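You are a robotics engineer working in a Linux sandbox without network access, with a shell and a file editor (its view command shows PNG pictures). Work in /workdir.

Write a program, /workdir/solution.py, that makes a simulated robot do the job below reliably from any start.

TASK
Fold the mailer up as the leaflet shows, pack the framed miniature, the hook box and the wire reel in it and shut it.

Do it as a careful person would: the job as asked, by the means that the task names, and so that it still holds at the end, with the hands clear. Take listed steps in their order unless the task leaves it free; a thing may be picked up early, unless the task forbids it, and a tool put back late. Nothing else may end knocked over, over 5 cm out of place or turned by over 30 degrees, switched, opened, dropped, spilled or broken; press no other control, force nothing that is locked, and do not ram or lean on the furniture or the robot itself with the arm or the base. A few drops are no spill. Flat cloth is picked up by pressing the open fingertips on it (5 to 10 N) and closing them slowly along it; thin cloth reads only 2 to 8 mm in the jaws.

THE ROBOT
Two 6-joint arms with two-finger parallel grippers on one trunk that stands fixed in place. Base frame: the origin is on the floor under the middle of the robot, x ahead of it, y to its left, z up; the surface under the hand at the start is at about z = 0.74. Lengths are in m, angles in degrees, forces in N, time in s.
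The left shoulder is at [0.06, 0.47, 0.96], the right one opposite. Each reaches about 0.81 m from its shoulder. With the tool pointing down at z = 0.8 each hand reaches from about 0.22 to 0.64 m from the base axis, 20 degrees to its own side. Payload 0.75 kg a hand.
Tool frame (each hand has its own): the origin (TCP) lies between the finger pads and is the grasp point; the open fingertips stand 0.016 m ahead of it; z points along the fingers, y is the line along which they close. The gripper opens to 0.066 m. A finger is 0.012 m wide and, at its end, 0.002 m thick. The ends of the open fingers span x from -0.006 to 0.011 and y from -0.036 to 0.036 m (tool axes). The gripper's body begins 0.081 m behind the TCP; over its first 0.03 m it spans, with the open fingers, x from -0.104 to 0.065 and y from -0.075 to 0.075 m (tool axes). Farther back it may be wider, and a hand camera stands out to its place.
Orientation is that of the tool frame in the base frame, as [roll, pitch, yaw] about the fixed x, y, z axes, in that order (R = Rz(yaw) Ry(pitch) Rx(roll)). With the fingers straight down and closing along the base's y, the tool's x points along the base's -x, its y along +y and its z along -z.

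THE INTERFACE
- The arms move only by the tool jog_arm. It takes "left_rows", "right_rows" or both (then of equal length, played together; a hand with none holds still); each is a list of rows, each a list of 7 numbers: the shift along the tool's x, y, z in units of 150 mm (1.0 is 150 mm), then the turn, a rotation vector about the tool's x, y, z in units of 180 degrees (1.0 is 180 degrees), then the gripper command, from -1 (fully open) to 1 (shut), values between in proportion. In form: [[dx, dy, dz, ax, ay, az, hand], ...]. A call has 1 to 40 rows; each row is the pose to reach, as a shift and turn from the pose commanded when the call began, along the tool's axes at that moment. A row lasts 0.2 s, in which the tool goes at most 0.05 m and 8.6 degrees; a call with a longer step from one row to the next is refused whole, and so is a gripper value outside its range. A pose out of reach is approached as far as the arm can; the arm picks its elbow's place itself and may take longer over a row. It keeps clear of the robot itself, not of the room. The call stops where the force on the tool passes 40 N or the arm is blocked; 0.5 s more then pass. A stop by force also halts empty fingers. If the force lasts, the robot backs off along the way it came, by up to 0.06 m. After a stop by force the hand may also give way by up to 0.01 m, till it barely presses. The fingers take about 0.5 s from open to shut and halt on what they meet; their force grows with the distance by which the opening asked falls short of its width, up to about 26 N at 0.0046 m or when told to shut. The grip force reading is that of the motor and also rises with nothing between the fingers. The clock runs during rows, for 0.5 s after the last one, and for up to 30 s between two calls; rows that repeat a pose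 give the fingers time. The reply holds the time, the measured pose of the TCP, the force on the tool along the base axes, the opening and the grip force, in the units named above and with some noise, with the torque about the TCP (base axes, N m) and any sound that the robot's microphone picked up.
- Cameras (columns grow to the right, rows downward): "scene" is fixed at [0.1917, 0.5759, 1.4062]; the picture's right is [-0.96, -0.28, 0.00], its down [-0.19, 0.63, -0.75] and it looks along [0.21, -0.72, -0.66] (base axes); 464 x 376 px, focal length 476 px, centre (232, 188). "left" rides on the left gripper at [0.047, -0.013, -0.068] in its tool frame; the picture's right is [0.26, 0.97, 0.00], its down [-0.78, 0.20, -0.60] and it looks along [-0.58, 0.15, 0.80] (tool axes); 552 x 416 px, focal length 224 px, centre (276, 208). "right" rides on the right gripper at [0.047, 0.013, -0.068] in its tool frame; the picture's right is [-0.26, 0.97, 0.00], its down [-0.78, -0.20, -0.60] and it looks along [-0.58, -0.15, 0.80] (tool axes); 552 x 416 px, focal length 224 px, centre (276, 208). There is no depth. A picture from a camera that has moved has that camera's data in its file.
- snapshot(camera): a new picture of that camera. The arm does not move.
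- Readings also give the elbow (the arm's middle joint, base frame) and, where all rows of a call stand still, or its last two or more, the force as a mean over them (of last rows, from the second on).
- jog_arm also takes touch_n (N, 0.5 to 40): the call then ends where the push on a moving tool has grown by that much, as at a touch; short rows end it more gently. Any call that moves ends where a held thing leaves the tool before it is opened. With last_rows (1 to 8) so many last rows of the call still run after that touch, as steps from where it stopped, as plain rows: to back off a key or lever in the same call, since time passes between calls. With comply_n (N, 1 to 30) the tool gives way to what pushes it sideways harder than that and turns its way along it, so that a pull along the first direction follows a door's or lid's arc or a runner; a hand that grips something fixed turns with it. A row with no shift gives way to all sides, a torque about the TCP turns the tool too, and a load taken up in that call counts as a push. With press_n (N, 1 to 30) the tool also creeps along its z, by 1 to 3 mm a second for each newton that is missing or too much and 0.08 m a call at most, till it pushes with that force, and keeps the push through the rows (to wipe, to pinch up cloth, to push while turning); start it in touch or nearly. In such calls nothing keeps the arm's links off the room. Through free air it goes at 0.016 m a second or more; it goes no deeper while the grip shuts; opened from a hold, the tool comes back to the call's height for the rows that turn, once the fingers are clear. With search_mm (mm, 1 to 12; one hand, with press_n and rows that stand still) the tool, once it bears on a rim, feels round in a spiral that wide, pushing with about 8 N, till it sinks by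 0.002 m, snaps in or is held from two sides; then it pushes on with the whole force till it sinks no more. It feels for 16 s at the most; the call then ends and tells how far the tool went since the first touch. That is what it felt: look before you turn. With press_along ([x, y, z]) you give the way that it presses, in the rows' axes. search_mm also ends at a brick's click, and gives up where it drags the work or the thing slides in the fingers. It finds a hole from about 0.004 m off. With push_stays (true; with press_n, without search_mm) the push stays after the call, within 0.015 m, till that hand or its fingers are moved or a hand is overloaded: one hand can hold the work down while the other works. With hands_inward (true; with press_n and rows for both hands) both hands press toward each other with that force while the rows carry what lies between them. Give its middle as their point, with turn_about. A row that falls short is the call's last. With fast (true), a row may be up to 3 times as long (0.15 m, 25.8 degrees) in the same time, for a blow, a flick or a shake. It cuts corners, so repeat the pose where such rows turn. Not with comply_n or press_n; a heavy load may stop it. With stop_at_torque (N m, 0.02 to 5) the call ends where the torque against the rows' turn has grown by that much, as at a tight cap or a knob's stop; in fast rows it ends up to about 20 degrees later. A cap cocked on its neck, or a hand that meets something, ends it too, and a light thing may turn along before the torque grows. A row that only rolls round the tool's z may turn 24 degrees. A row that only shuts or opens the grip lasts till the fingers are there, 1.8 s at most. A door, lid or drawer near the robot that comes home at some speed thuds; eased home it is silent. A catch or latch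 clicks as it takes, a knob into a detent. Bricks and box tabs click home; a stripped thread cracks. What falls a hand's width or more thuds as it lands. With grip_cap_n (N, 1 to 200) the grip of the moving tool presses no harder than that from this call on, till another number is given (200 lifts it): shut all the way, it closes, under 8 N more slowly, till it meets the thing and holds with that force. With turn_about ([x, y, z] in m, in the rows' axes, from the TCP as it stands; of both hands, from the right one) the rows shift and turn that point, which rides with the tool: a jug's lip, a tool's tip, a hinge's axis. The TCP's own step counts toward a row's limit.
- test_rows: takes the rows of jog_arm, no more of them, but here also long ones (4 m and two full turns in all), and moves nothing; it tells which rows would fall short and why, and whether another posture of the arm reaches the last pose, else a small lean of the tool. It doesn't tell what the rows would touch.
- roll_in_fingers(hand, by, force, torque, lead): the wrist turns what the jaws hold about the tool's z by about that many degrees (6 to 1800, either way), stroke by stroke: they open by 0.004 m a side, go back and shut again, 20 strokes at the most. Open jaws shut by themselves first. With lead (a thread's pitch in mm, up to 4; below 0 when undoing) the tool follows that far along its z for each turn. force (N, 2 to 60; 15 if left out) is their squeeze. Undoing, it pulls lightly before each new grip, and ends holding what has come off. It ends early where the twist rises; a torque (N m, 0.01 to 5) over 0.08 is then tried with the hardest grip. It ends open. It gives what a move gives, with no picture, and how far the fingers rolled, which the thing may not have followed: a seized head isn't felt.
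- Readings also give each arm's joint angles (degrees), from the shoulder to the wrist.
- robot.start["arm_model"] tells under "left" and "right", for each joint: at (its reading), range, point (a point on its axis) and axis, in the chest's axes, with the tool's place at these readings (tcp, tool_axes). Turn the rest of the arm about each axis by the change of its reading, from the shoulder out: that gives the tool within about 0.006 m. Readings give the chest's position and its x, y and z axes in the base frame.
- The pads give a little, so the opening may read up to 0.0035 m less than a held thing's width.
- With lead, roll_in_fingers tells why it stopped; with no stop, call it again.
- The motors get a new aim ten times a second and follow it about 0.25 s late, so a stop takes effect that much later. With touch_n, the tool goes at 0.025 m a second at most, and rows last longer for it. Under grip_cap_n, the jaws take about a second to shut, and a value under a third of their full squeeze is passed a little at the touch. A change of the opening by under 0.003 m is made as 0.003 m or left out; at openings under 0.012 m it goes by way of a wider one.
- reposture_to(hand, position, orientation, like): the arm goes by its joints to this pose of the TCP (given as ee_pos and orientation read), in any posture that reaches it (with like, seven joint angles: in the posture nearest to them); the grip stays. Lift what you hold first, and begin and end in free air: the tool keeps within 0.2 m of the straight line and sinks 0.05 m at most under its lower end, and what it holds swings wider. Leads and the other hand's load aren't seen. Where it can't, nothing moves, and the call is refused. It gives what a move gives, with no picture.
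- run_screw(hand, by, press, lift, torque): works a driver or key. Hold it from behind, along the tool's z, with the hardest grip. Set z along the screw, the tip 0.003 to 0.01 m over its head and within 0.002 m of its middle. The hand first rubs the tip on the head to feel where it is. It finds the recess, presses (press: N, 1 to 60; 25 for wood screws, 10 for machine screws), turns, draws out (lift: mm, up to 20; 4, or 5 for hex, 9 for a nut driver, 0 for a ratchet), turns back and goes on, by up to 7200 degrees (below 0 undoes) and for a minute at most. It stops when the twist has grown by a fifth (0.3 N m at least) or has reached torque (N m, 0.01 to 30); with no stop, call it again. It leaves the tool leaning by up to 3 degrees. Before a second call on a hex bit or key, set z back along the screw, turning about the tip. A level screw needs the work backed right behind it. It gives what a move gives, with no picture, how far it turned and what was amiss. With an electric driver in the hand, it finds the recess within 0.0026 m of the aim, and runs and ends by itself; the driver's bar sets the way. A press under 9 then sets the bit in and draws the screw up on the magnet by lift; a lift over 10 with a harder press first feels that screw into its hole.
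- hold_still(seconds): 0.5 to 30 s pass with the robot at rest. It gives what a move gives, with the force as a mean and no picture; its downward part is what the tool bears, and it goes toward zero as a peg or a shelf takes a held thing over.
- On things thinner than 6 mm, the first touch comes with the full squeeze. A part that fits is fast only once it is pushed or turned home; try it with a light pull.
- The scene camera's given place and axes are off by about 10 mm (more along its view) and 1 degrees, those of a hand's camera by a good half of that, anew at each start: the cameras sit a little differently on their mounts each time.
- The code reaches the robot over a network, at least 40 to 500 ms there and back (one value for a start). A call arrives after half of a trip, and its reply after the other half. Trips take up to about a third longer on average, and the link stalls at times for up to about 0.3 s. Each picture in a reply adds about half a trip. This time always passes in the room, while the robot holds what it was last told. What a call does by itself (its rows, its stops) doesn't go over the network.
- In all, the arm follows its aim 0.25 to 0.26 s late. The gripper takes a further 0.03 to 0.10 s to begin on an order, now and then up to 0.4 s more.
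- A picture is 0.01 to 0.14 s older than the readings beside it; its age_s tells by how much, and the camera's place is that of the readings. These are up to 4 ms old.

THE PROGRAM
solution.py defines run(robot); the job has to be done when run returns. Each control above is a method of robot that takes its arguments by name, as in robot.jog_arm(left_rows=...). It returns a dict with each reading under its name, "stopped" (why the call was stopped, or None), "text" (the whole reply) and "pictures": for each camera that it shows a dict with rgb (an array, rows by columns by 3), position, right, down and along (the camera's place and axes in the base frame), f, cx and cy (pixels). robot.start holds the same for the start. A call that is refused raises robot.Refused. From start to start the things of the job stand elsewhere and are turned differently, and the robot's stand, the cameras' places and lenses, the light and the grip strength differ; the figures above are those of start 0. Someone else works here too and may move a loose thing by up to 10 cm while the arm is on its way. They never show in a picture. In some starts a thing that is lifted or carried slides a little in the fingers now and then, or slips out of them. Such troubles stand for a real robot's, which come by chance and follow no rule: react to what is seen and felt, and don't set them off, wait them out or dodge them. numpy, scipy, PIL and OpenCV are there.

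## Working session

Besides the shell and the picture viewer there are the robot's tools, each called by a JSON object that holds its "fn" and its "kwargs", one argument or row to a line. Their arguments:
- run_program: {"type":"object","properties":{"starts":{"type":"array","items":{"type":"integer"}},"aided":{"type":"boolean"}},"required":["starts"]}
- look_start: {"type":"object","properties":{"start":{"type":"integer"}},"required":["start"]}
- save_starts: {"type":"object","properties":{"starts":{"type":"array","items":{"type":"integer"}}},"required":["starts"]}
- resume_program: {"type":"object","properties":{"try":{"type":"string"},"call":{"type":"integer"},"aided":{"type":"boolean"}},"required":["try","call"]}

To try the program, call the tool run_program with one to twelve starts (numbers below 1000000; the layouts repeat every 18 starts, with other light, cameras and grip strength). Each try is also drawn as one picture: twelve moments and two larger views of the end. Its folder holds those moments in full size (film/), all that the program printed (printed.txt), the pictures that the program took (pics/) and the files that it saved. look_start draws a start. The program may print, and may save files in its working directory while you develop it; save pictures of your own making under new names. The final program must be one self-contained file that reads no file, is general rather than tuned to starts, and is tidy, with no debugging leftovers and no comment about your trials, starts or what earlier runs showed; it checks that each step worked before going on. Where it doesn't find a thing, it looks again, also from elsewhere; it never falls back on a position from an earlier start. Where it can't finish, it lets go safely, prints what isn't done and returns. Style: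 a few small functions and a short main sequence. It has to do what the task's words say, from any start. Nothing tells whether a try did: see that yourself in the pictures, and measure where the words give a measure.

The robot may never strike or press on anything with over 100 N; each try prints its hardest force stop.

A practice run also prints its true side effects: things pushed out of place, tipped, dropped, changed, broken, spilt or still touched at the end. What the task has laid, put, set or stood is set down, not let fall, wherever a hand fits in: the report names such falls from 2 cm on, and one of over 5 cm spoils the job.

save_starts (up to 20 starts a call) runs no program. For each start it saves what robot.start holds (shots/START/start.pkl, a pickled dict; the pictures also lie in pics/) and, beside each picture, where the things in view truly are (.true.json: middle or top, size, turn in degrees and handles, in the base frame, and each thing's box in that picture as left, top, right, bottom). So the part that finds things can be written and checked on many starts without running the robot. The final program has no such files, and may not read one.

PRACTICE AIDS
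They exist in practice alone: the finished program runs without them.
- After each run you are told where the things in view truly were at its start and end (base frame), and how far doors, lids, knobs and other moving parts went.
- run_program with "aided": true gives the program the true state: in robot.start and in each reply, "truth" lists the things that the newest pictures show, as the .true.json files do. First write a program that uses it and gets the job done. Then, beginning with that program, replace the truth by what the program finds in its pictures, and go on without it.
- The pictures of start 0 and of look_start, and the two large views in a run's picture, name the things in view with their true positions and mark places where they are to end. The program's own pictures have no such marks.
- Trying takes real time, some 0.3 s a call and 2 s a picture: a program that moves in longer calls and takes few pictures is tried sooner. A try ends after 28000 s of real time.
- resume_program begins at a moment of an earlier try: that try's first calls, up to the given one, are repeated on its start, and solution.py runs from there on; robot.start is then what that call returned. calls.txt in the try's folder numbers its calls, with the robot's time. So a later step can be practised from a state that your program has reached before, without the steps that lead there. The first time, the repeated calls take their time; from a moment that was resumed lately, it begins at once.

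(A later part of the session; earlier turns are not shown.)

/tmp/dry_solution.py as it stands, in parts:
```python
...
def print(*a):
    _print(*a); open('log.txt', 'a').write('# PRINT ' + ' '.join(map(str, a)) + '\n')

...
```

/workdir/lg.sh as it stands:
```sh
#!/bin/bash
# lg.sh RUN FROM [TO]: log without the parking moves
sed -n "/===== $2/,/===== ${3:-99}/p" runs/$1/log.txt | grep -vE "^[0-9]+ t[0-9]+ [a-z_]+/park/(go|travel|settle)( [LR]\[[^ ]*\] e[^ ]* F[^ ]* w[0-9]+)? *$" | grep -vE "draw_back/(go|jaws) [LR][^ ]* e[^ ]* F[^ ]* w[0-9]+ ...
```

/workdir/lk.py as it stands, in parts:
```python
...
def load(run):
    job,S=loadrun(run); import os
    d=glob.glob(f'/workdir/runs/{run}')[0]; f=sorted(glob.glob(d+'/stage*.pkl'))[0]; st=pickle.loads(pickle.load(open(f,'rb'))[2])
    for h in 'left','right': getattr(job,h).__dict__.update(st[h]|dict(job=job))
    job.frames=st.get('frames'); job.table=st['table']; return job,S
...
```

{"fn": "run_program", "kwargs": {
  "starts": [0,15,12,14,5,7],
  "aided": true
}}

```text
start 0: the program ran to its end; ended at 510 s after 384 calls; force stops 0; side effects: none; picture: runs/057_start0/film.png
truly, at the start (base frame, m): mailer middle [0.347, -0.091, 0.741], turned -91.0 degrees; framed miniature middle [0.506, 0.205, 0.748], turned 32.0 degrees; mailer inside top [0.351, -0.091, 0.743], turned -91.0 degrees; hook box middle [0.554, -0.313, 0.748], turned -148.0 degrees; wire reel middle [0.465, -0.297, 0.748], turned 95.0 degrees; mailer left outer wall middle [0.35, 0.044, 0.741], turned to -0.0 degrees (shut 90.0, open 0.0); mailer left wall top middle [0.35, 0.079, 0.741], turned to 0.0 degrees (shut 90.0, open 0.0); mailer left inner wall middle [0.351, 0.113, 0.741], turned to 0.0 degrees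 (shut 90.0, open 0.0); mailer left back ear middle [0.433, 0.031, 0.741], turned to 0.0 degrees (shut 90.0, open 0.0); mailer right back ear middle [0.428, -0.216, 0.741], turned to 0.0 degrees (shut 90.0, open 0.0); mailer left front ear middle [0.265, 0.035, 0.741], turned to -0.0 degrees (shut 90.0, open 0.0); mailer right wall top middle [0.343, -0.261, 0.741], turned to 0.0 degrees (shut 90.0, open 0.0); mailer right inner wall middle [0.342, -0.295, 0.741], turned to 0.0 degrees (shut 90.0, open 0.0); mailer right outer wall middle [0.343, -0.226, 0.741], turned to -0.0 degrees (shut 90.0, open 0.0); mailer right lid wing middle [0.514, -0.21, 0.741], turned to 0.0 degrees (shut 90.0, open 0.0); mailer back wall middle [0.432, -0.093, 0.741], turned to -0.0 degrees (shut 90.0, open 0.0)
truly, at the end (base frame, m): mailer middle [0.353, -0.089, 0.741], turned -91.0 degrees; framed miniature middle [0.506, 0.205, 0.748], turned 32.0 degrees; mailer inside top [0.357, -0.089, 0.743], turned -91.0 degrees; hook box middle [0.554, -0.313, 0.748], turned -148.0 degrees; wire reel middle [0.465, -0.297, 0.748], turned 95.0 degrees; mailer left inner wall middle [0.358, 0.114, 0.747], turned to 1.8 degrees (shut 90.0, open 0.0); mailer right inner wall middle [0.347, -0.293, 0.745], turned to -0.4 degrees (shut 90.0, open 0.0); mailer left wall top middle [0.357, 0.081, 0.742], turned to 7.2 degrees (shut 90.0, open 0.0); mailer right wall top middle [0.348, -0.259, 0.742], turned to 5.1 degrees (shut 90.0, open 0.0); mailer left front ear middle [0.272, 0.037, 0.742], turned to 0.0 degrees (shut 90.0, open 0.0); mailer left outer wall middle [0.356, 0.046, 0.742], turned to 0.1 degrees (shut 90.0, open 0.0); mailer right front ear middle [0.265, -0.211, 0.742], turned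 to 0.0 degrees (shut 90.0, open 0.0); mailer right outer wall middle [0.349, -0.224, 0.742], turned to 0.2 degrees (shut 90.0, open 0.0); mailer left back ear middle [0.44, 0.031, 0.75], turned to 20.9 degrees (shut 90.0, open 0.0); mailer right back ear middle [0.433, -0.214, 0.75], turned to 20.1 degrees (shut 90.0, open 0.0); mailer front wall middle [0.267, -0.087, 0.742], turned to 0.2 degrees (shut 90.0, open 0.0)
truly, parts that move: mailer left outer wall turns from 90 (shut) to 0 (open) degrees: -0 at the start, -0 to 2.3 on the way, 0.1 at the end; mailer left wall top turns from 90 (shut) to 0 (open) degrees: 0 at the start, -0.1 to 25.1 on the way, 7.2 at the end; mailer left inner wall turns from 90 (shut) to 0 (open) degrees: 0 at the start, 0 to 16.1 on the way, 1.8 at the end; mailer left back ear turns from 90 (shut) to 0 (open) degrees: 0 at the start, 0 to 49.2 on the way, 20.9 at the end; mailer right back ear turns from 90 (shut) to 0 (open) degrees: 0 at the start, 0 to 47.9 on the way, 20.1 at the end; mailer left front ear turns from 90 (shut) to 0 (open) degrees: -0 at the start, -0 to -0 on the way, 0 at the end; mailer right wall top turns from 90 (shut) to 0 (open) degrees: 0 at the start, -0.1 to 21.4 on the way, 5.1 at the end; mailer right inner wall turns from 90 (shut) to 0 (open) degrees: 0 at the start, -0.4 to 14.8 on the way, -0.4 at the end

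start 15: the program ran to its end; ended at 522 s after 384 calls; force stops 0; side effects: none; picture: runs/057_start15/film.png
truly, at the start (base frame, m): mailer middle [0.335, -0.147, 0.741], turned -87.0 degrees; framed miniature middle [0.483, 0.092, 0.748], turned -121.0 degrees; mailer inside top [0.339, -0.147, 0.743], turned -87.0 degrees; hook box middle [0.387, -0.427, 0.748], turned 168.0 degrees; wire reel middle [0.491, -0.365, 0.748], turned -72.0 degrees; mailer left outer wall middle [0.329, -0.012, 0.741], turned to -0.0 degrees (shut 90.0, open 0.0); mailer left wall top middle [0.327, 0.022, 0.741], turned to 0.0 degrees (shut 90.0, open 0.0); mailer left front ear middle [0.245, -0.028, 0.741], turned to -0.0 degrees (shut 90.0, open 0.0); mailer left inner wall middle [0.325, 0.057, 0.741], turned to 0.0 degrees (shut 90.0, open 0.0); mailer right wall top middle [0.343, -0.317, 0.741], turned to 0.0 degrees (shut 90.0, open 0.0); mailer left back ear middle [0.413, -0.02, 0.741], turned to 0.0 degrees (shut 90.0, open 0.0); mailer right inner wall middle [0.345, -0.351, 0.741], turned to 0.0 degrees (shut 90.0, open 0.0); mailer right outer wall middle [0.341, -0.282, 0.741], turned to -0.0 degrees (shut 90.0, open 0.0); mailer right front ear middle [0.257, -0.275, 0.741], turned to -0.0 degrees (shut 90.0, open 0.0); mailer front wall middle [0.25, -0.151, 0.741], turned to 0.0 degrees (shut 90.0, open 0.0); mailer right back ear middle [0.425, -0.267, 0.741], turned to 0.0 degrees (shut 90.0, open 0.0)
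truly, at the end (base frame, m): mailer middle [0.342, -0.145, 0.741], turned -87.0 degrees; framed miniature middle [0.483, 0.092, 0.748], turned -121.0 degrees; mailer inside top [0.346, -0.145, 0.743], turned -87.0 degrees; hook box middle [0.387, -0.427, 0.748], turned 168.0 degrees; wire reel middle [0.491, -0.365, 0.748], turned -72.0 degrees; mailer left inner wall middle [0.332, 0.058, 0.747], turned to 1.1 degrees (shut 90.0, open 0.0); mailer right inner wall middle [0.353, -0.349, 0.749], turned to 5.0 degrees (shut 90.0, open 0.0); mailer left wall top middle [0.334, 0.024, 0.742], turned to 6.2 degrees (shut 90.0, open 0.0); mailer right wall top middle [0.351, -0.315, 0.742], turned to 6.3 degrees (shut 90.0, open 0.0); mailer left outer wall middle [0.335, -0.011, 0.742], turned to 0.2 degrees (shut 90.0, open 0.0); mailer left front ear middle [0.252, -0.026, 0.742], turned to 0.0 degrees (shut 90.0, open 0.0); mailer right front ear middle [0.264, -0.273, 0.742], turned to 0.1 degrees (shut 90.0, open 0.0); mailer right outer wall middle [0.349, -0.28, 0.742], turned to 0.2 degrees (shut 90.0, open 0.0); mailer right back ear middle [0.432, -0.263, 0.751], turned to 23.7 degrees (shut 90.0, open 0.0); mailer left back ear middle [0.42, -0.017, 0.743], turned to 2.4 degrees (shut 90.0, open 0.0); mailer front wall middle [0.257, -0.15, 0.742], turned to 0.2 degrees (shut 90.0, open 0.0)
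truly, parts that move: mailer left outer wall turns from 90 (shut) to 0 (open) degrees: -0 at the start, -0 to 2.9 on the way, 0.2 at the end; mailer left wall top turns from 90 (shut) to 0 (open) degrees: 0 at the start, -0.3 to 23.3 on the way, 6.2 at the end; mailer left front ear turns from 90 (shut) to 0 (open) degrees: -0 at the start, -0 to -0 on the way, 0 at the end; mailer left inner wall turns from 90 (shut) to 0 (open) degrees: 0 at the start, 0 to 15.3 on the way, 1.1 at the end; mailer right wall top turns from 90 (shut) to 0 (open) degrees: 0 at the start, -0.4 to 23.3 on the way, 6.3 at the end; mailer left back ear turns from 90 (shut) to 0 (open) degrees: 0 at the start, -0.1 to 17.7 on the way, 2.4 at the end; mailer right inner wall turns from 90 (shut) to 0 (open) degrees: 0 at the start, -0.2 to 19.9 on the way, 5 at the end; mailer right outer wall turns from 90 (shut) to 0 (open) degrees: -0 at the start, -0 to 4 on the way, 0.2 at the end

start 12: the program ran to its end; ended at 529 s after 368 calls; force stops 2, the hardest at 40 N; side effects: none; picture: runs/057_start12/film.png
truly, at the start (base frame, m): mailer middle [0.364, 0.034, 0.741], turned -95.0 degrees; framed miniature middle [0.494, 0.285, 0.748], turned -132.0 degrees; mailer inside top [0.368, 0.033, 0.743], turned -95.0 degrees; hook box middle [0.426, -0.427, 0.748], turned 130.0 degrees; wire reel middle [0.395, -0.274, 0.748], turned -78.0 degrees; mailer left outer wall middle [0.376, 0.168, 0.741], turned to -0.0 degrees (shut 90.0, open 0.0); mailer left front ear middle [0.292, 0.165, 0.741], turned to -0.0 degrees (shut 90.0, open 0.0); mailer front wall middle [0.279, 0.042, 0.741], turned to 0.0 degrees (shut 90.0, open 0.0); mailer left wall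 top middle [0.38, 0.203, 0.741], turned to 0.0 degrees (shut 90.0, open 0.0); mailer right inner wall middle [0.345, -0.17, 0.741], turned to 0.0 degrees (shut 90.0, open 0.0); mailer left back ear middle [0.459, 0.149, 0.741], turned to 0.0 degrees (shut 90.0, open 0.0); mailer back wall middle [0.449, 0.026, 0.741], turned to -0.0 degrees (shut 90.0, open 0.0); mailer left inner wall middle [0.383, 0.237, 0.741], turned to 0.0 degrees (shut 90.0, open 0.0); mailer right wall top middle [0.348, -0.135, 0.741], turned to 0.0 degrees (shut 90.0, open 0.0); mailer right back ear middle [0.436, -0.097, 0.741], turned to 0.0 degrees (shut 90.0, open 0.0); mailer right outer wall middle [0.351, -0.101, 0.741], turned to -0.0 degrees (shut 90.0, open 0.0)
truly, at the end (base frame, m): mailer middle [0.369, 0.029, 0.741], turned -95.0 degrees; framed miniature middle [0.494, 0.285, 0.748], turned -132.0 degrees; mailer inside top [0.373, 0.029, 0.743], turned -95.0 degrees; hook box middle [0.426, -0.427, 0.748], turned 130.0 degrees; wire reel middle [0.395, -0.274, 0.748], turned -78.0 degrees; mailer right inner wall middle [0.35, -0.174, 0.742], turned to -0.3 degrees (shut 90.0, open 0.0); mailer left inner wall middle [0.388, 0.232, 0.743], turned to 0.3 degrees (shut 90.0, open 0.0); mailer right wall top middle [0.354, -0.14, 0.742], turned to -0.2 degrees (shut 90.0, open 0.0); mailer left wall top middle [0.385, 0.198, 0.742], turned to 0.2 degrees (shut 90.0, open 0.0); mailer right front ear middle [0.274, -0.087, 0.742], turned to 0.0 degrees (shut 90.0, open 0.0); mailer right outer wall middle [0.357, -0.105, 0.742], turned to 0.3 degrees (shut 90.0, open 0.0); mailer left front ear middle [0.297, 0.16, 0.742], turned to 0.1 degrees (shut 90.0, open 0.0); mailer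 left outer wall middle [0.381, 0.163, 0.742], turned to 0.5 degrees (shut 90.0, open 0.0); mailer right back ear middle [0.442, -0.102, 0.742], turned to 0.0 degrees (shut 90.0, open 0.0); mailer left back ear middle [0.464, 0.145, 0.742], turned to 1.0 degrees (shut 90.0, open 0.0); mailer front wall middle [0.284, 0.037, 0.742], turned to 0.3 degrees (shut 90.0, open 0.0)
truly, parts that move: mailer left outer wall turns from 90 (shut) to 0 (open) degrees: -0 at the start, -0 to 10.1 on the way, 0.5 at the end; mailer left front ear turns from 90 (shut) to 0 (open) degrees: -0 at the start, -0 to 0.2 on the way, 0.1 at the end; mailer front wall turns from 90 (shut) to 0 (open) degrees: 0 at the start, 0 to 0.4 on the way, 0.3 at the end; mailer left wall top turns from 90 (shut) to 0 (open) degrees: 0 at the start, -0.2 to 13.6 on the way, 0.2 at the end; mailer right inner wall turns from 90 (shut) to 0 (open) degrees: 0 at the start, -0.3 to 13.1 on the way, -0.3 at the end; mailer left back ear turns from 90 (shut) to 0 (open) degrees: 0 at the start, 0 to 12.2 on the way, 1 at the end; mailer back wall turns from 90 (shut) to 0 (open) degrees: -0 at the start, -0 to -0 on the way, 0 at the end; mailer left inner wall turns from 90 (shut) to 0 (open) degrees: 0 at the start, 0 to 12.9 on the way, 0.3 at the end
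the left arm was stopped: stopped in row 3 (right hand): the force on the tool passed its limit at 40 N (the readings are from after the stop); the commanded pose is now the measured one
the left arm was stopped: stopped in row 2 (right hand): the force on the tool passed its limit at 40 N (the readings are from after the stop); the commanded pose is now the measured one

start 14: the program ran to its end; ended at 596 s after 388 calls; force stops 2, the hardest at 45 N; side effects: none; picture: runs/057_start14/film.png
truly, at the start (base frame, m): mailer middle [0.412, -0.097, 0.741], turned -129.0 degrees; framed miniature middle [0.705, 0.265, 0.748], turned 75.0 degrees; mailer inside top [0.415, -0.099, 0.743], turned -129.0 degrees; hook box middle [0.404, -0.448, 0.748], turned 110.0 degrees; wire reel middle [0.568, -0.389, 0.748], turned 67.0 degrees; mailer front wall middle [0.346, -0.043, 0.741], turned to 0.0 degrees (shut 90.0, open 0.0); mailer left front ear middle [0.424, 0.053, 0.741], turned to -0.0 degrees (shut 90.0, open 0.0); mailer left outer wall middle [0.496, 0.009, 0.741], turned to -0.0 degrees (shut 90.0, open 0.0); mailer right back ear middle [0.401, -0.246, 0.741], turned to 0.0 degrees (shut 90.0, open 0.0); mailer left wall top middle [0.518, 0.036, 0.741], turned to 0.0 degrees (shut 90.0, open 0.0); mailer right inner wall middle [0.285, -0.256, 0.741], turned to 0.0 degrees (shut 90.0, open 0.0); mailer right wall top middle [0.306, -0.229, 0.741], turned to 0.0 degrees (shut 90.0, open 0.0); mailer right front ear middle [0.269, -0.141, 0.741], turned to -0.0 degrees (shut 90.0, open 0.0); mailer right lid wing middle [0.473, -0.292, 0.741], turned to 0.0 degrees (shut 90.0, open 0.0); mailer right outer wall middle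 [0.328, -0.202, 0.741], turned to -0.0 degrees (shut 90.0, open 0.0); mailer left inner wall middle [0.54, 0.063, 0.741], turned to 0.0 degrees (shut 90.0, open 0.0)
truly, at the end (base frame, m): mailer middle [0.382, -0.023, 0.741], turned -123.0 degrees; framed miniature middle [0.705, 0.265, 0.748], turned 75.0 degrees; mailer inside top [0.386, -0.025, 0.743], turned -123.0 degrees; hook box middle [0.404, -0.448, 0.748], turned 110.0 degrees; wire reel middle [0.568, -0.389, 0.748], turned 67.0 degrees; mailer left inner wall middle [0.494, 0.147, 0.748], turned to 2.6 degrees (shut 90.0, open 0.0); mailer right inner wall middle [0.27, -0.194, 0.743], turned to -0.5 degrees (shut 90.0, open 0.0); mailer right wall top middle [0.289, -0.165, 0.742], turned to 2.3 degrees (shut 90.0, open 0.0); mailer left wall top middle [0.475, 0.119, 0.742], turned to 6.5 degrees (shut 90.0, open 0.0); mailer right front ear middle [0.244, -0.081, 0.742], turned to 0.1 degrees (shut 90.0, open 0.0); mailer right outer wall middle [0.308, -0.136, 0.742], turned to 0.2 degrees (shut 90.0, open 0.0); mailer left front ear middle [0.38, 0.126, 0.742], turned to 0.4 degrees (shut 90.0, open 0.0); mailer left outer wall middle [0.456, 0.09, 0.742], turned to 0.3 degrees (shut 90.0, open 0.0); mailer right back ear middle [0.385, -0.172, 0.746], turned to 10.9 degrees (shut 90.0, open 0.0); mailer left back ear middle [0.52, 0.034, 0.746], turned to 11.5 degrees (shut 90.0, open 0.0); mailer front wall middle [0.311, 0.024, 0.742], turned to 0.3 degrees (shut 90.0, open 0.0)
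truly, parts that move: mailer front wall turns from 90 (shut) to 0 (open) degrees: 0 at the start, 0 to 0.4 on the way, 0.3 at the end; mailer left front ear turns from 90 (shut) to 0 (open) degrees: -0 at the start, -0 to 0.5 on the way, 0.4 at the end; mailer left outer wall turns from 90 (shut) to 0 (open) degrees: -0 at the start, -0 to 10.9 on the way, 0.3 at the end; mailer right back ear turns from 90 (shut) to 0 (open) degrees: 0 at the start, 0 to 32.6 on the way, 10.9 at the end; mailer left wall top turns from 90 (shut) to 0 (open) degrees: 0 at the start, -0.1 to 22.7 on the way, 6.5 at the end; mailer right inner wall turns from 90 (shut) to 0 (open) degrees: 0 at the start, -0.5 to 14.7 on the way, -0.5 at the end; mailer right wall top turns from 90 (shut) to 0 (open) degrees: 0 at the start, -0.2 to 16.3 on the way, 2.3 at the end; mailer right front ear turns from 90 (shut) to 0 (open) degrees: -0 at the start, -0 to 0.1 on the way, 0.1 at the end
the right arm does not reach
the right arm was stopped: stopped in row 1 (left hand): the force on the tool passed its limit at 40 N (the readings are from after the stop); the commanded pose is now the measured one
the right arm was stopped: stopped in row 2 (right hand): the force on the tool passed its limit at 45 N (the readings are from after the stop); the commanded pose is now the measured one

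start 5: the program ran to its end; ended at 500 s after 378 calls; force stops 1, the hardest at 40 N; side effects: none; picture: runs/057_start5/film.png
truly, at the start (base frame, m): mailer middle [0.289, -0.073, 0.741], turned -79.0 degrees; framed miniature middle [0.417, 0.254, 0.748], turned -23.0 degrees; mailer inside top [0.293, -0.072, 0.743], turned -79.0 degrees; hook box middle [0.593, -0.318, 0.748], turned -97.0 degrees; wire reel middle [0.441, -0.28, 0.748], turned 117.0 degrees; mailer left back ear middle [0.347, 0.065, 0.741], turned to 0.0 degrees (shut 90.0, open 0.0); mailer left outer wall middle [0.263, 0.059, 0.741], turned to -0.0 degrees (shut 90.0, open 0.0); mailer left lid wing middle [0.433, 0.073, 0.741], turned to 0.0 degrees (shut 90.0, open 0.0); mailer left wall top middle [0.256, 0.093, 0.741], turned to 0.0 degrees (shut 90.0, open 0.0); mailer back wall middle [0.373, -0.056, 0.741], turned to -0.0 degrees (shut 90.0, open 0.0); mailer left inner wall middle [0.249, 0.127, 0.741], turned to 0.0 degrees (shut 90.0, open 0.0); mailer lid middle [0.456, -0.04, 0.741], turned to -0.0 degrees (shut 90.0, open 0.0); mailer left front ear middle [0.182, 0.031, 0.741], turned to -0.0 degrees (shut 90.0, open 0.0); mailer right back ear middle [0.396, -0.178, 0.741], turned to 0.0 degrees (shut 90.0, open 0.0); mailer right wall top middle [0.323, -0.24, 0.741], turned to 0.0 degrees (shut 90.0, open 0.0); mailer right inner wall middle [0.33, -0.273, 0.741], turned to 0.0 degrees (shut 90.0, open 0.0)
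truly, at the end (base frame, m): mailer middle [0.298, -0.072, 0.741], turned -78.0 degrees; framed miniature middle [0.417, 0.254, 0.748], turned -23.0 degrees; mailer inside top [0.302, -0.072, 0.743], turned -78.0 degrees; hook box middle [0.593, -0.318, 0.748], turned -97.0 degrees; wire reel middle [0.441, -0.28, 0.748], turned 117.0 degrees; mailer left inner wall middle [0.255, 0.127, 0.747], turned to 5.8 degrees (shut 90.0, open 0.0); mailer right inner wall middle [0.341, -0.271, 0.748], turned to 2.6 degrees (shut 90.0, open 0.0); mailer left wall top middle [0.263, 0.094, 0.742], turned to 2.4 degrees (shut 90.0, open 0.0); mailer right wall top middle [0.334, -0.238, 0.742], turned to 7.4 degrees (shut 90.0, open 0.0); mailer left outer wall middle [0.27, 0.06, 0.742], turned to 0.2 degrees (shut 90.0, open 0.0); mailer left front ear middle [0.19, 0.031, 0.742], turned to 0.1 degrees (shut 90.0, open 0.0); mailer right front ear middle [0.242, -0.211, 0.742], turned to 0.0 degrees (shut 90.0, open 0.0); mailer right outer wall middle [0.327, -0.204, 0.742], turned to 0.1 degrees (shut 90.0, open 0.0); mailer left back ear middle [0.355, 0.066, 0.746], turned to 10.6 degrees (shut 90.0, open 0.0); mailer right back ear middle [0.406, -0.174, 0.751], turned to 22.6 degrees (shut 90.0, open 0.0); mailer front wall middle [0.215, -0.09, 0.742], turned to 0.2 degrees (shut 90.0, open 0.0)
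truly, parts that move: mailer left back ear turns from 90 (shut) to 0 (open) degrees: 0 at the start, 0 to 31.8 on the way, 10.6 at the end; mailer left outer wall turns from 90 (shut) to 0 (open) degrees: -0 at the start, -0 to 2.1 on the way, 0.2 at the end; mailer left lid wing turns from 90 (shut) to 0 (open) degrees: 0 at the start, 0 to 0 on the way, 0 at the end; mailer left wall top turns from 90 (shut) to 0 (open) degrees: 0 at the start, -0.1 to 17.4 on the way, 2.4 at the end; mailer back wall turns from 90 (shut) to 0 (open) degrees: -0 at the start, -0 to 0.1 on the way, 0 at the end; mailer left inner wall turns from 90 (shut) to 0 (open) degrees: 0 at the start, 0 to 22.7 on the way, 5.8 at the end; mailer lid turns from 90 (shut) to 0 (open) degrees: -0 at the start, -0 to -0 on the way, -0 at the end; mailer left front ear turns from 90 (shut) to 0 (open) degrees: -0 at the start, -0 to 0.1 on the way, 0.1 at the end
the left arm was stopped: stopped in row 3 (right hand): the force on the tool passed its limit at 40 N (the readings are from after the stop); the commanded pose is now the measured one

start 7: the program ran to its end; ended at 562 s after 359 calls; force stops 2, the hardest at 40 N; side effects: none; picture: runs/057_start7/film.png
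truly, at the start (base frame, m): mailer middle [0.305, -0.096, 0.741], turned -71.0 degrees; framed miniature middle [0.447, 0.354, 0.748], turned -100.0 degrees; mailer inside top [0.309, -0.095, 0.743], turned -71.0 degrees; hook box middle [0.393, -0.401, 0.748], turned 93.0 degrees; wire reel middle [0.541, -0.293, 0.748], turned 27.0 degrees; mailer right inner wall middle [0.371, -0.289, 0.741], turned to 0.0 degrees (shut 90.0, open 0.0); mailer left outer wall middle [0.261, 0.032, 0.741], turned to -0.0 degrees (shut 90.0, open 0.0); mailer left wall top middle [0.25, 0.065, 0.741], turned to 0.0 degrees (shut 90.0, open 0.0); mailer left back ear middle [0.345, 0.048, 0.741], turned to 0.0 degrees (shut 90.0, open 0.0); mailer right wall top middle [0.36, -0.257, 0.741], turned to 0.0 degrees (shut 90.0, open 0.0); mailer left inner wall middle [0.239, 0.097, 0.741], turned to 0.0 degrees (shut 90.0, open 0.0); mailer right outer wall middle [0.348, -0.224, 0.741], turned to -0.0 degrees (shut 90.0, open 0.0); mailer right back ear middle [0.424, -0.186, 0.741], turned to 0.0 degrees (shut 90.0, open 0.0); mailer left lid wing middle [0.428, 0.068, 0.741], turned to 0.0 degrees (shut 90.0, open 0.0); mailer back wall middle [0.386, -0.068, 0.741], turned to -0.0 degrees (shut 90.0, open 0.0); mailer right front ear middle [0.265, -0.24, 0.741], turned to -0.0 degrees (shut 90.0, open 0.0)
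truly, at the end (base frame, m): mailer middle [0.307, -0.092, 0.742], turned -70.0 degrees; framed miniature middle [0.447, 0.354, 0.748], turned -100.0 degrees; mailer inside top [0.311, -0.09, 0.743], turned -70.0 degrees; hook box middle [0.393, -0.401, 0.748], turned 93.0 degrees; wire reel middle [0.541, -0.293, 0.748], turned 27.0 degrees; mailer left inner wall middle [0.238, 0.1, 0.743], turned to 0.5 degrees (shut 90.0, open 0.0); mailer right inner wall middle [0.377, -0.284, 0.742], turned to 0.9 degrees (shut 90.0, open 0.0); mailer left wall top middle [0.249, 0.068, 0.742], turned to 0.6 degrees (shut 90.0, open 0.0); mailer right wall top middle [0.365, -0.251, 0.742], turned to 0.8 degrees (shut 90.0, open 0.0); mailer left outer wall middle [0.261, 0.035, 0.742], turned to 0.4 degrees (shut 90.0, open 0.0); mailer right front ear middle [0.27, -0.237, 0.742], turned to 0.0 degrees (shut 90.0, open 0.0); mailer left front ear middle [0.186, -0.004, 0.742], turned to 0.0 degrees (shut 90.0, open 0.0); mailer right outer wall middle [0.353, -0.219, 0.742], turned to 0.0 degrees (shut 90.0, open 0.0); mailer left back ear middle [0.344, 0.053, 0.745], turned to 8.2 degrees (shut 90.0, open 0.0); mailer right back ear middle [0.428, -0.179, 0.747], turned to 13.3 degrees (shut 90.0, open 0.0); mailer front wall middle [0.227, -0.121, 0.742], turned to 0.2 degrees (shut 90.0, open 0.0)
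truly, parts that move: mailer right inner wall turns from 90 (shut) to 0 (open) degrees: 0 at the start, 0 to 2.9 on the way, 0.9 at the end; mailer left outer wall turns from 90 (shut) to 0 (open) degrees: -0 at the start, -0 to 2.9 on the way, 0.4 at the end; mailer left wall top turns from 90 (shut) to 0 (open) degrees: 0 at the start, -0.2 to 15.4 on the way, 0.6 at the end; mailer left back ear turns from 90 (shut) to 0 (open) degrees: 0 at the start, 0 to 28.1 on the way, 8.2 at the end; mailer right wall top turns from 90 (shut) to 0 (open) degrees: 0 at the start, -0.1 to 3.1 on the way, 0.8 at the end; mailer left inner wall turns from 90 (shut) to 0 (open) degrees: 0 at the start, 0 to 15.2 on the way, 0.5 at the end; mailer right outer wall turns from 90 (shut) to 0 (open) degrees: -0 at the start, -0 to 2.4 on the way, 0 at the end; mailer right back ear turns from 90 (shut) to 0 (open) degrees: 0 at the start, 0 to 36.3 on the way, 13.3 at the end
the left arm does not reach
the right arm was stopped: stopped in row 2 (left hand): the force on the tool passed its limit at 40 N (the readings are from after the stop); the commanded pose is now the measured one
the right arm was stopped: stopped in row 2 (left hand): the force on the tool passed its limit at 40 N (the readings are from after the stop); the commanded pose is now the measured one
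```

```bash
cd /workdir; cat > v/an_lift.py <<'E'
import pickle,numpy as np,sys
for st in sys.argv[2:]:
    R=pickle.load(open(f'runs/{sys.argv[1]}_start{st}/rec.pkl','rb')); print('==',st)
    for arm,name,tilt,N,down,lean,rec in R:
        o=[]
        for tag,x,y,z,ang,fx,fy,fz,mx,my in rec:
            if len(ang)==1: a=np.radians(ang[0]); e=48*np.array([np.cos(a),np.sin(a)]); n=a
            else:
                i,t,ou=np.radians(ang); e=np.array([103.2-169,0])+63.1*np.array([np.cos(ou),np.sin(ou)])+6.9*np.array([np.cos(ou+t),np.sin(ou+t)])+60.8*np.array([np.cos(ou+t+i),np.sin(ou+t+i)]); n=ou+t+i
            d=np.array([y-my,z-1.5])-e; r=d@[np.cos(n),np.sin(n)]; h=d@[-np.sin(n),np.cos(n)]+1.5
            if tag in('down','in','push','half','zero'): o.append(f'{tag[0]}{r:.1f},{h:.1f}' + (f'/{np.degrees(n):.0f}' if tag=='zero' else ''))
            elif tag in ('a3','a7','a11','a15','a28','a42'): o.append(f'{np.degrees(n):.0f}:{r:.0f},{h:.1f}')
        print(arm[0],name[:1],f'{tilt},{N},l{lean}',*o)
E
python3 v/an_lift.py 057 0 15 12
```

```text
== 0
l i 15,7,l0 d6.7,-0.2 i6.3,0.3 p-0.4,1.2 h-0.5,1.3 z-0.6,1.4/0 0:-1,1.4 2:-1,1.5 5:-1,1.4 7:-1,1.6
l i 3,9,l0 d5.1,-3.8 i5.0,-1.6 p-0.9,-1.1 h-1.0,-0.9 z-0.3,-0.9/2 3:-1,-1.0 3:-0,-0.7 6:-1,-0.8 9:-1,-0.6
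l i 30,9,l0 d7.8,-2.0 i7.0,-1.8 p-0.7,0.6 h-0.7,0.8 z-0.9,0.8/2 2:-1,0.7 3:-1,0.7 4:-1,0.9 7:-1,0.8
l i 15,10,l0 d5.6,-3.4 i5.4,-3.1 p-1.3,-1.3 h-1.4,-1.4 z-0.7,-1.3/3 3:-1,-1.4 5:-1,-1.6 12:-1,-1.4 15:-1,-1.2 27:-1,-1.0 42:-2,-1.4
l b 15,7,l0 d6.1,-0.5 i6.1,-0.2 p2.2,-0.0 h2.4,-0.0 z2.4,0.1/2 2:2,0.0 6:2,-0.0 8:2,-0.0 11:2,0.1
l b 3,9,l0 d5.8,-1.0 i5.1,-0.2 p2.1,-0.6 h1.8,-0.7 z0.7,-0.3/3 9:1,-0.6 10:2,-0.5 11:2,-0.4 16:1,-0.3
l b 30,9,l0 d9.0,-1.9 i8.7,-1.7 p1.2,-0.5 h1.1,-0.5 z0.9,-0.3/3 3:1,-0.3 7:1,-0.4 9:1,-0.1 13:1,-0.0
l b 15,10,l0 d6.0,-2.5 i5.4,-2.8 p1.8,-1.6 h1.6,-1.7 z1.6,-1.6/5 6:2,-1.8 8:2,-1.9 11:2,-1.7 18:1,-1.7 27:1,-1.8 49:-10,-5.6
r i 15,7,l0 d6.2,-1.2 i6.7,-1.2 p0.0,-0.3 h-0.1,-0.3 z-0.0,-0.4/0 1:-0,-0.5 3:-0,-0.4 6:-0,-0.4 9:-0,-0.3
r i 3,9,l0 d7.0,-3.9 i6.8,-2.2 p-0.3,-2.3 h0.5,-2.3 z0.2,-2.4/1 2:-0,-2.0 4:-0,-1.9 7:-0,-1.9 9:-1,-2.0
r i 30,9,l0 d10.2,-3.0 i9.8,-2.7 p-0.2,-1.4 h-0.3,-1.3 z-0.8,-1.4/2 3:-1,-1.5 4:-1,-1.1 6:-1,-1.4 8:-0,-1.3
r i 15,10,l0 d7.3,-3.8 i7.1,-3.7 p-0.9,-2.4 h-0.4,-2.1 z-0.4,-2.6/2 3:-1,-2.4 8:-1,-2.6 11:-1,-2.3 15:-1,-2.5 27:-2,-2.5 39:-2,-1.8
r b 15,7,l0 d8.1,-0.8 i7.5,-0.6 p1.3,-0.0 h1.2,0.1 z1.0,0.1/1 2:1,0.2 7:1,0.4 12:2,-0.0 14:1,0.4
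r b 3,9,l0 d7.7,-1.1 i6.9,-0.9 p1.3,-0.8 h1.1,-0.8 z1.0,-1.1/0 3:1,-0.9 7:1,-0.7 11:1,-0.7 14:1,-0.7
r b 30,9,l0 d8.3,-0.3 i7.7,-0.1 p0.2,0.7 h0.2,0.6 z-0.1,0.7/0 2:-0,0.7 1:-9,5.0 1:-12,7.8 1:-13,10.5
r b 15,10,l0 d7.1,-1.6 i6.7,-1.5 p1.1,-1.3 h1.9,-1.3 z0.9,-1.1/2 3:1,-1.0 8:0,-1.0 12:0,-1.0 15:0,-0.8 26:0,-0.6 48:-6,-3.8
== 15
l i 15,7,l0 d6.1,0.2 i6.1,0.2 p-0.2,2.5 h-0.6,2.8 z-0.7,2.8/1 1:-1,2.9 3:-1,2.8 6:-1,2.9 9:-1,3.0
l i 3,9,l0 d6.7,-3.1 i6.5,-0.9 p-0.7,0.6 h-0.9,0.7 z-1.0,0.8/1 1:-1,0.7 2:-1,1.0 4:-1,1.0 8:-1,0.8
l i 30,9,l0 d9.3,-3.0 i8.7,-2.4 p-0.7,0.6 h-1.0,0.7 z-1.2,0.7/2 2:-1,0.9 3:-1,0.8 6:-1,0.7 7:-1,1.0
l i 15,10,l0 d6.4,-3.2 i6.2,-3.0 p-1.3,-1.7 h-1.4,-1.5 z-1.4,-1.7/3 3:-2,-1.6 6:-1,-1.6 10:-2,-1.5 17:-2,-1.3 25:-2,-1.3 40:-3,-0.7
l b 15,7,l0 d7.4,0.1 i7.1,0.3 p1.6,0.6 h0.7,0.8 z0.6,1.0/4 4:1,1.1 5:0,0.9 10:0,1.2 14:0,1.1
l b 3,9,l14 d7.9,0.1 i4.7,0.2 p1.1,0.7 h1.1,0.7 z0.2,0.9/1 4:-0,1.1 7:0,1.1 8:-0,1.1 11:-0,1.2
l b 30,9,l0 d9.2,0.5 i8.8,0.7 p-0.4,1.8 h-0.4,1.9 z-0.2,1.9/2 4:-0,1.7 5:-0,2.0 0:-13,14.8 0:-13,15.3
l b 15,10,l0 d7.5,-0.5 i7.1,-0.4 p2.0,0.8 h1.5,1.1 z0.6,1.2/3 4:0,1.1 7:0,1.1 9:0,1.3 13:0,1.2 2:-18,15.3 2:-21,23.4
r i 15,7,l0 d6.9,0.1 i6.8,0.1 p0.1,0.6 h-0.1,0.7 z-0.1,0.7/0 1:-0,0.7 2:0,0.6 6:-0,0.5 8:0,0.5
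r i 3,9,l0 d8.7,-0.4 i8.0,0.2 p-0.3,0.5 h-0.4,0.5 z-0.5,0.7/0 1:1,0.5 3:1,0.4 5:0,0.4 8:0,0.2
r i 30,9,l0 d9.2,-2.9 i8.9,-2.7 p8.5,-2.5 h-1.0,-1.0 z-1.2,-1.9/3 3:-2,-1.9 4:-2,-1.8 8:-2,-1.5 10:-3,-3.3
r i 15,10,l0 d7.0,-2.3 i6.5,-2.0 p-1.0,-1.5 h-1.1,-1.6 z-0.1,-1.6/2 3:-0,-1.7 6:-0,-1.7 11:-1,-1.8 15:-1,-1.8 28:-1,-2.0 43:-2,-2.1
r b 15,7,l0 d8.9,0.3 i8.6,-0.0 p2.7,1.0 h2.5,0.9 z2.4,0.9/1 1:2,0.7 5:2,0.7 9:2,0.6 12:2,0.7
r b 3,9,l0 d7.2,-0.2 i6.9,-0.2 p2.2,-0.0 h2.1,0.0 z1.6,-0.0/0 2:2,-0.0 7:2,-0.2 10:2,-0.1 15:2,-0.1
r b 30,9,l0 d9.9,0.6 i9.6,0.7 p1.6,1.3 h1.3,1.4 z0.7,1.4/2 2:1,1.5 5:0,1.7 8:0,2.0 1:-14,12.6
r b 15,10,l0 d8.6,-0.6 i8.3,-0.5 p2.3,-0.3 h2.1,-0.3 z2.5,-0.1/2 4:2,-0.4 7:2,-0.3 11:2,-0.5 14:2,-0.6 27:2,-0.7 54:-8,-4.6
== 12
l i 15,7,l0 d7.7,-1.1 i7.4,-1.1 p-0.4,-0.6 h-0.7,-0.6 z-0.7,-0.4/0 1:0,-0.5 4:0,-0.3 6:0,-0.5 9:0,-0.3
l i 3,9,l0 d9.1,-1.6 i8.7,-1.1 p0.1,-1.1 h-0.1,-1.2 z-0.5,-1.1/0 1:-0,-1.1 3:-1,-1.0 6:-1,-1.1 9:0,-0.9
l i 15,10,l0 d10.3,-6.0 i10.0,-5.7 p-0.8,-4.4 h-0.9,-4.3 z-1.1,-4.4/3 4:-1,-4.3 7:-1,-4.4 11:-2,-4.3 15:-2,-4.2 25:-3,-3.7 37:-10,-6.9
l b 15,7,l0 d9.6,-1.2 i9.4,-0.9 p1.5,0.3 h1.6,0.4 z2.5,0.1/1 1:2,0.2 5:3,0.3 8:3,0.2 0:-15,11.5
l b 3,9,l0 d9.5,-1.6 i9.2,-1.3 p2.2,-0.3 h1.9,-0.3 z0.9,-0.0/2 2:1,-0.1 5:1,-0.1 8:1,0.1 12:1,0.0
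l b 30,9,l0 d11.1,-0.4 i10.7,-0.5 p0.9,0.6 h1.6,0.6 z1.7,1.3/1 1:2,1.3 2:1,1.9 6:1,1.8 8:1,2.2
r i 15,7,l0 d7.6,-1.4 i7.2,-1.1 p-1.4,0.7 h-1.4,0.8 z-1.5,0.6/0 0:-1,0.8 1:-1,0.7 4:-2,0.8 6:-1,1.2
r i 3,9,l0 d7.7,-1.7 i7.2,-0.5 p-0.6,0.7 h-0.7,0.6 z-0.6,0.5/1 1:-1,0.6 2:-1,0.7 4:-1,0.7 6:-1,0.7
r i 30,9,l0 d8.3,-3.5 i7.1,-3.2 p-5.5,-6.7 h-7.2,-8.3 z-11.1,-9.8/10 11:-11,-10.2 10:-10,-9.3 12:-9,-8.6 12:-9,-7.4
r i 15,10,l0 d7.5,-3.1 i7.0,-2.9 p-2.0,-1.1 h-1.3,-1.3 z-1.2,-1.1/2 2:-1,-1.0 4:-1,-1.3 8:-2,-1.2 12:-1,-1.1 24:-2,-0.8 34:-9,-6.4
r b 15,7,l0 d7.3,-0.2 i7.1,-0.2 p1.8,0.7 h1.6,0.7 z0.9,0.7/1 1:1,0.8 2:1,0.8 5:1,0.9 8:2,0.6
r b 3,9,l0 d7.3,-0.7 i6.4,-0.0 p1.6,0.0 h1.5,0.1 z0.4,0.1/2 2:0,0.3 4:0,0.2 5:0,0.0 9:0,0.5
r b 30,9,l0 d8.4,0.2 i7.8,0.4 p-0.1,1.3 h-0.5,1.6 z0.2,2.3/2 2:0,2.2 2:0,1.4 1:-6,5.8 1:-12,11.4
r b 15,10,l0 d8.2,-1.1 i8.0,-1.1 p1.9,0.3 h1.5,0.6 z0.1,0.7/4 4:1,0.7 4:1,0.8 6:1,0.7 10:1,0.8 0:-19,18.6 0:-20,25.1
```

```bash
cd /workdir; for s in 0 15; do grep -B1 -E "look err.*(Ri|Li)" runs/055_start$s/log.txt | cut -c1-100 | head -14; done; python3 lk.py 055_start15 284 303 2>&1 | tail; grep -n "look/snap" runs/055_start15/log.txt | awk -F'[: ]' '{printf "%s ", $2}'
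```

```text
296 t534 look/look/snap 
# look err [0.2 0.7 0.6] Ri 22/-0 
--
376 t696 look/look/snap 
# look err [-0.4  0.1 -0.7] Li 17/38 Lt 34/7 
--
548 t1015 look/look/snap 
# look err [ 0.1  0.8 -0.6] Ri 167/0 Rt 187/0 
288 t528 look/look/snap 
# look err [ 0.7 -0.  -0.2] Ri 22/-0 
--
307 t568 look/look/snap 
# look err [ 0.   1.6 -0. ] Li 22/0 
--
418 t785 look/look/snap 
# look err [-1.3 -0.4  0.9] Lo 89/0 Lfe 70/43 Lbe 94/77 Lt 80/0 Li 99/0 back 86/45 
--
448 t862 look/look/snap 
# look err [-0.4  0.1  0.6] Ri 38/-0 Rt 6/-0 
--
511 t984 look/look/snap 
# look err [-1.4 -0.6  0.6] Lo 91/0 Lfe 45/36 Lt 80/0 Li 99/0 back 86/45 
284 [ 0.5 -0.4 -0. ] 154 Rt -1/-0 Ri -0/-0
303 [ 0.2  1.  -0.1] 158 Lt -0/0 Li 0/0
117 122 133 147 151 156 170 174 179 193 207 209 231 233 238 252 256 261 272 274 284 288 293 303 307 314 323 330 337 347 355 362 369 371 374 381 418 425 432 439 448 454 455 462 464 467 474 511 518 525 532 
```

```bash
cd /workdir; python3 lk.py 055_start15 288 307; cp v/a.png v/b.png; python3 lk.py 055_start6 $(grep -A12 "Ri=22 Rt=3" runs/055_start6/log.txt | grep look/snap | head -1 | cut -d' ' -f1) $(grep -A12 "Lt=6 Li=17" runs/055_start6/log.txt | grep look/snap | head -1 | cut -d' ' -f1); python3 -c "
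import cv2,numpy as np
cv2.imwrite('v/a.png',np.vstack([cv2.imread('v/b.png'),cv2.imread('v/a.png')]))"
```

```text
288 [ 0.7 -0.  -0.2] 154 Ri 22/-0
307 [ 0.   1.6 -0. ] 170 Li 22/0
270 [0.5 0.7 0.3] 241 Rt 3/3 Ri 22/22
289 [-1.  -0.3  0.2] 209 Lt 2/6 Li 21/17
```

View /workdir/v/a.png

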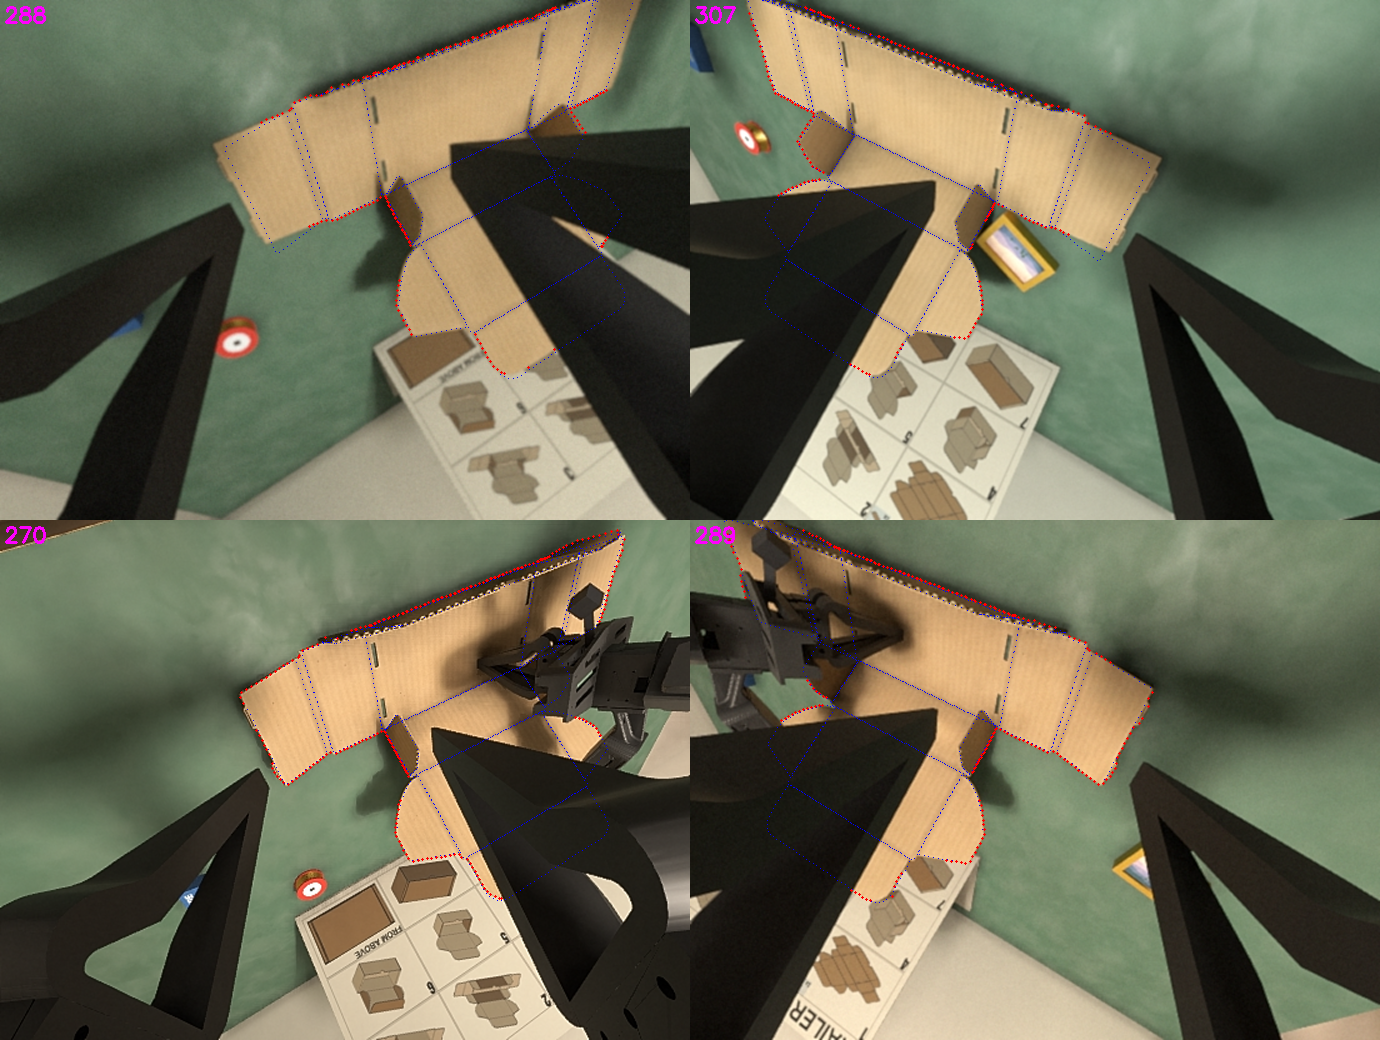

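```bash
cd /workdir; W=150 ./lg.sh 055_start6 7 8 | grep -vE "look|snap" | head -70; grep -n "tuck=" runs/055_start{0,12}/log.txt | cut -c1-150 | head
```

```text
# ===== 7 pack the things
442 carry/go L[140,334,24] e[-1,3,-2] F[1,-1,2] w66 F[65,317,73,8,0]
443 carry/go L[140,335,3] e[-1,4,-1] F[-4,2,2] w66 F[61,318,76,8,0]
444 carry/jaws L[140,334,2] e[-1,3,-2] F[-4,2,1] w61 
445 carry/jaws L[141,334,2] e[0,3,-2] F[-4,2,2] w0 
# PRINT 7 TROUBLE the framed miniature is not in the fingers
478 carry/go L[62,323,25] e[-1,2,-1] F[1,-1,2] w66 
479 carry/go L[62,323,3] e[-1,2,-1] F[-2,2,2] w66 
480 carry/jaws L[62,323,2] e[-2,3,-2] F[-4,3,2] w61 F[59,319,76,8,0]
481 carry/jaws L[62,323,2] e[-1,3,-2] F[-3,2,1] w57 
482 carry/go L[62,323,41] e[-2,3,-1] F[-1,0,-4] w57 F[58,319,76,47,0]
483 carry/go L[-19,257,41] e[-1,2,-1] F[2,-3,-3] w57 F[-26,259,1,48,1]
484 carry/go L[2,36,88] e[-1,2,-4] F[-3,6,0] w57 F[-5,38,1,90,1]
485 carry/go L[2,36,26] e[-1,2,-4] F[1,-2,2] w57 F[-5,37,1,28,1]
486 carry/go L[2,35,9] e[0,1,3] F[-3,8,10] w57 F[-4,36,1,11,1]
487 carry/jaws L[2,35,4] e[-1,1,-3] F[-1,3,2] w65 
488 carry/go L[2,35,104] e[-1,1,-3] F[0,1,-3] w65 
495 carry/go R[137,-379,24] e[-2,-2,-2] F[0,-1,2] w66 
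496 carry/go R[135,-378,1] e[-3,-2,-3] F[0,-1,2] w66 
497 carry/jaws R[136,-378,1] e[-3,-2,-3] F[0,0,2] w58 
498 carry/jaws R[136,-378,1] e[-3,-2,-3] F[0,-1,5] w54 
499 carry/go R[135,-378,40] e[-3,-1,-2] F[0,-1,-3] w54 H[137,-375,169,47,0]
500 carry/go R[-22,-257,40] e[-2,-2,-2] F[5,2,-2] w54 H[-23,-257,-90,47,1]
501 carry/go R[-21,-38,89] e[0,-3,-3] F[-4,-6,0] w54 H[-23,-38,-90,96,1]
502 carry/go R[-21,-37,27] e[-1,-2,-3] F[0,0,2] w54 H[-24,-37,-90,34,1]
503 carry/go R[-22,-38,4] e[-1,-3,-2] F[0,1,4] w54 H[-25,-38,-90,12,1]
504 carry/jaws R[-22,-38,3] e[-1,-3,-3] F[1,-1,3] w62 H[-25,-40,-90,11,0]
505 carry/go R[-22,-35,103] e[-1,0,-4] F[0,1,-4] w62 M[-3,-1,0,1,0]
509 hover/travel R[227,-270,75] e[0,-2,-4] F[1,1,3] w66 
512 carry/go R[222,-271,20] e[-4,-3,-6] F[-3,-1,3] w66 
513 carry/go R[226,-270,3] e[0,-2,-1] F[-8,-2,7] w66 
514 carry/jaws R[227,-269,2] e[0,-1,-2] F[-5,-2,4] w47 
515 carry/jaws R[227,-269,2] e[1,-2,-2] F[-6,-2,3] w43 
516 carry/go R[224,-271,36] e[-2,-4,-6] F[1,0,-4] w43 W[221,-271,-99,42,1]
517 carry/go R[-18,-258,41] e[-1,-3,-1] F[4,2,-3] w42 W[-21,-257,-99,45,1]
518 carry/go R[26,-42,88] e[0,-2,-4] F[-3,-5,0] w42 W[21,-43,-100,92,1]
519 carry/go R[30,-40,36] e[5,0,6] F[0,-1,9] w42 back=87 tuck=87 lid=-6 M[-2,0,0,13,13] F[4,35,1,22,13] H[-16,-40,-90,29,21] W[25,-41,-100,40,2]
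520 carry/go R[29,-40,12] e[4,0,6] F[-3,-5,9] w42 lid=-13 M[-2,0,0,6,4] F[10,35,1,14,4] H[-23,-40,-90,17,4] W[24,-40,-99,16,2]
521 carry/jaws R[28,-39,10] e[3,1,4] F[-3,-6,7] w52 lid=-5 M[-1,0,0,9,8] F[11,35,1,17,8] H[-21,-40,-90,22,8] W[25,-39,-100,15,8]
522 carry/go R[25,-40,104] e[-1,0,-3] F[0,0,-3] w52 back=89 tuck=62 lid=-3 M[-2,0,0,1,0] F[9,35,1,11,0] H[-23,-40,-90,11,0] W[24,-39,-100,11,0]
523 park/go R[24,-40,127] e[-1,0,-3] F[1,1,-3] w52 tuck=58
# state Lfe=90 Lo=90 Lt=82 front=89 Li=98 Lbe=90 back=89 Rbe=90 Rfe=90 tuck=58 lid=-3 Ri=99 Rt=80 Ro=90 spot [373.7 -16.6   0.4] cpu 1
# ===== 8 fold the lid wings and the tuck flap
runs/055_start0/log.txt:604:625 t1174 bend/crease_tuck/go R[22,-67,163] e[1,-3,0] F[-4,-2,4] w2 lid=4 tuck=98 M[-1,-3,-1,1,0] F[2,31,0,11,0] H[-24,-38
runs/055_start0/log.txt:606:627 t1181 bend/crease_tuck/go R[26,-66,176] e[0,-1,-10] F[-1,-1,-3] w6 tuck=76 M[1,-4,0,3,1] F[3,31,1,13,1] H[-21,-39,-91,
runs/055_start0/log.txt:608:629 t1183 let_go/draw_back/jaws R[27,-66,180] e[1,-1,-6] F[-1,0,-3] w34 tuck=78 M[1,-3,0,1,0] F[3,31,1,11,0] H[-21,-38,-91
runs/055_start0/log.txt:618:639 t1201 fold_wing/over_bend/go R[33,-60,93] e[-5,-1,-7] F[-4,-2,2] w0 Rw=156 tuck=75
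runs/055_start0/log.txt:628:649 t1220 let_go/draw_back/jaws L[-17,96,41] e[1,0,0] F[0,0,-1] w34 tuck=70
runs/055_start0/log.txt:629:650 t1222 let_go/draw_back/go L[-46,96,104] e[1,0,-1] F[0,1,-3] w34 lid=2 tuck=56
runs/055_start0/log.txt:635:656 t1232 hold_side_wall/pinch/go R[-18,-98,41] e[1,1,0] F[-4,-3,4] w44 back=88 lid=-0 tuck=75
runs/055_start0/log.txt:645:665 t1241 let_go/draw_back/jaws R[-15,-97,41] e[4,2,1] F[-2,-2,2] w34 tuck=74 H[-18,-36,-92,11,0]
runs/055_start0/log.txt:646:666 t1243 let_go/draw_back/go R[-47,-100,103] e[0,0,-1] F[3,3,-3] w34 lid=1 tuck=56
runs/055_start0/log.txt:652:672 t1253 hold_side_wall/pinch/go L[-20,102,39] e[-2,2,-2] F[-2,1,3] w44 lid=-1 tuck=80 M[4,-1,1,4,3] F[6,33,2,13,3] H[-18
```

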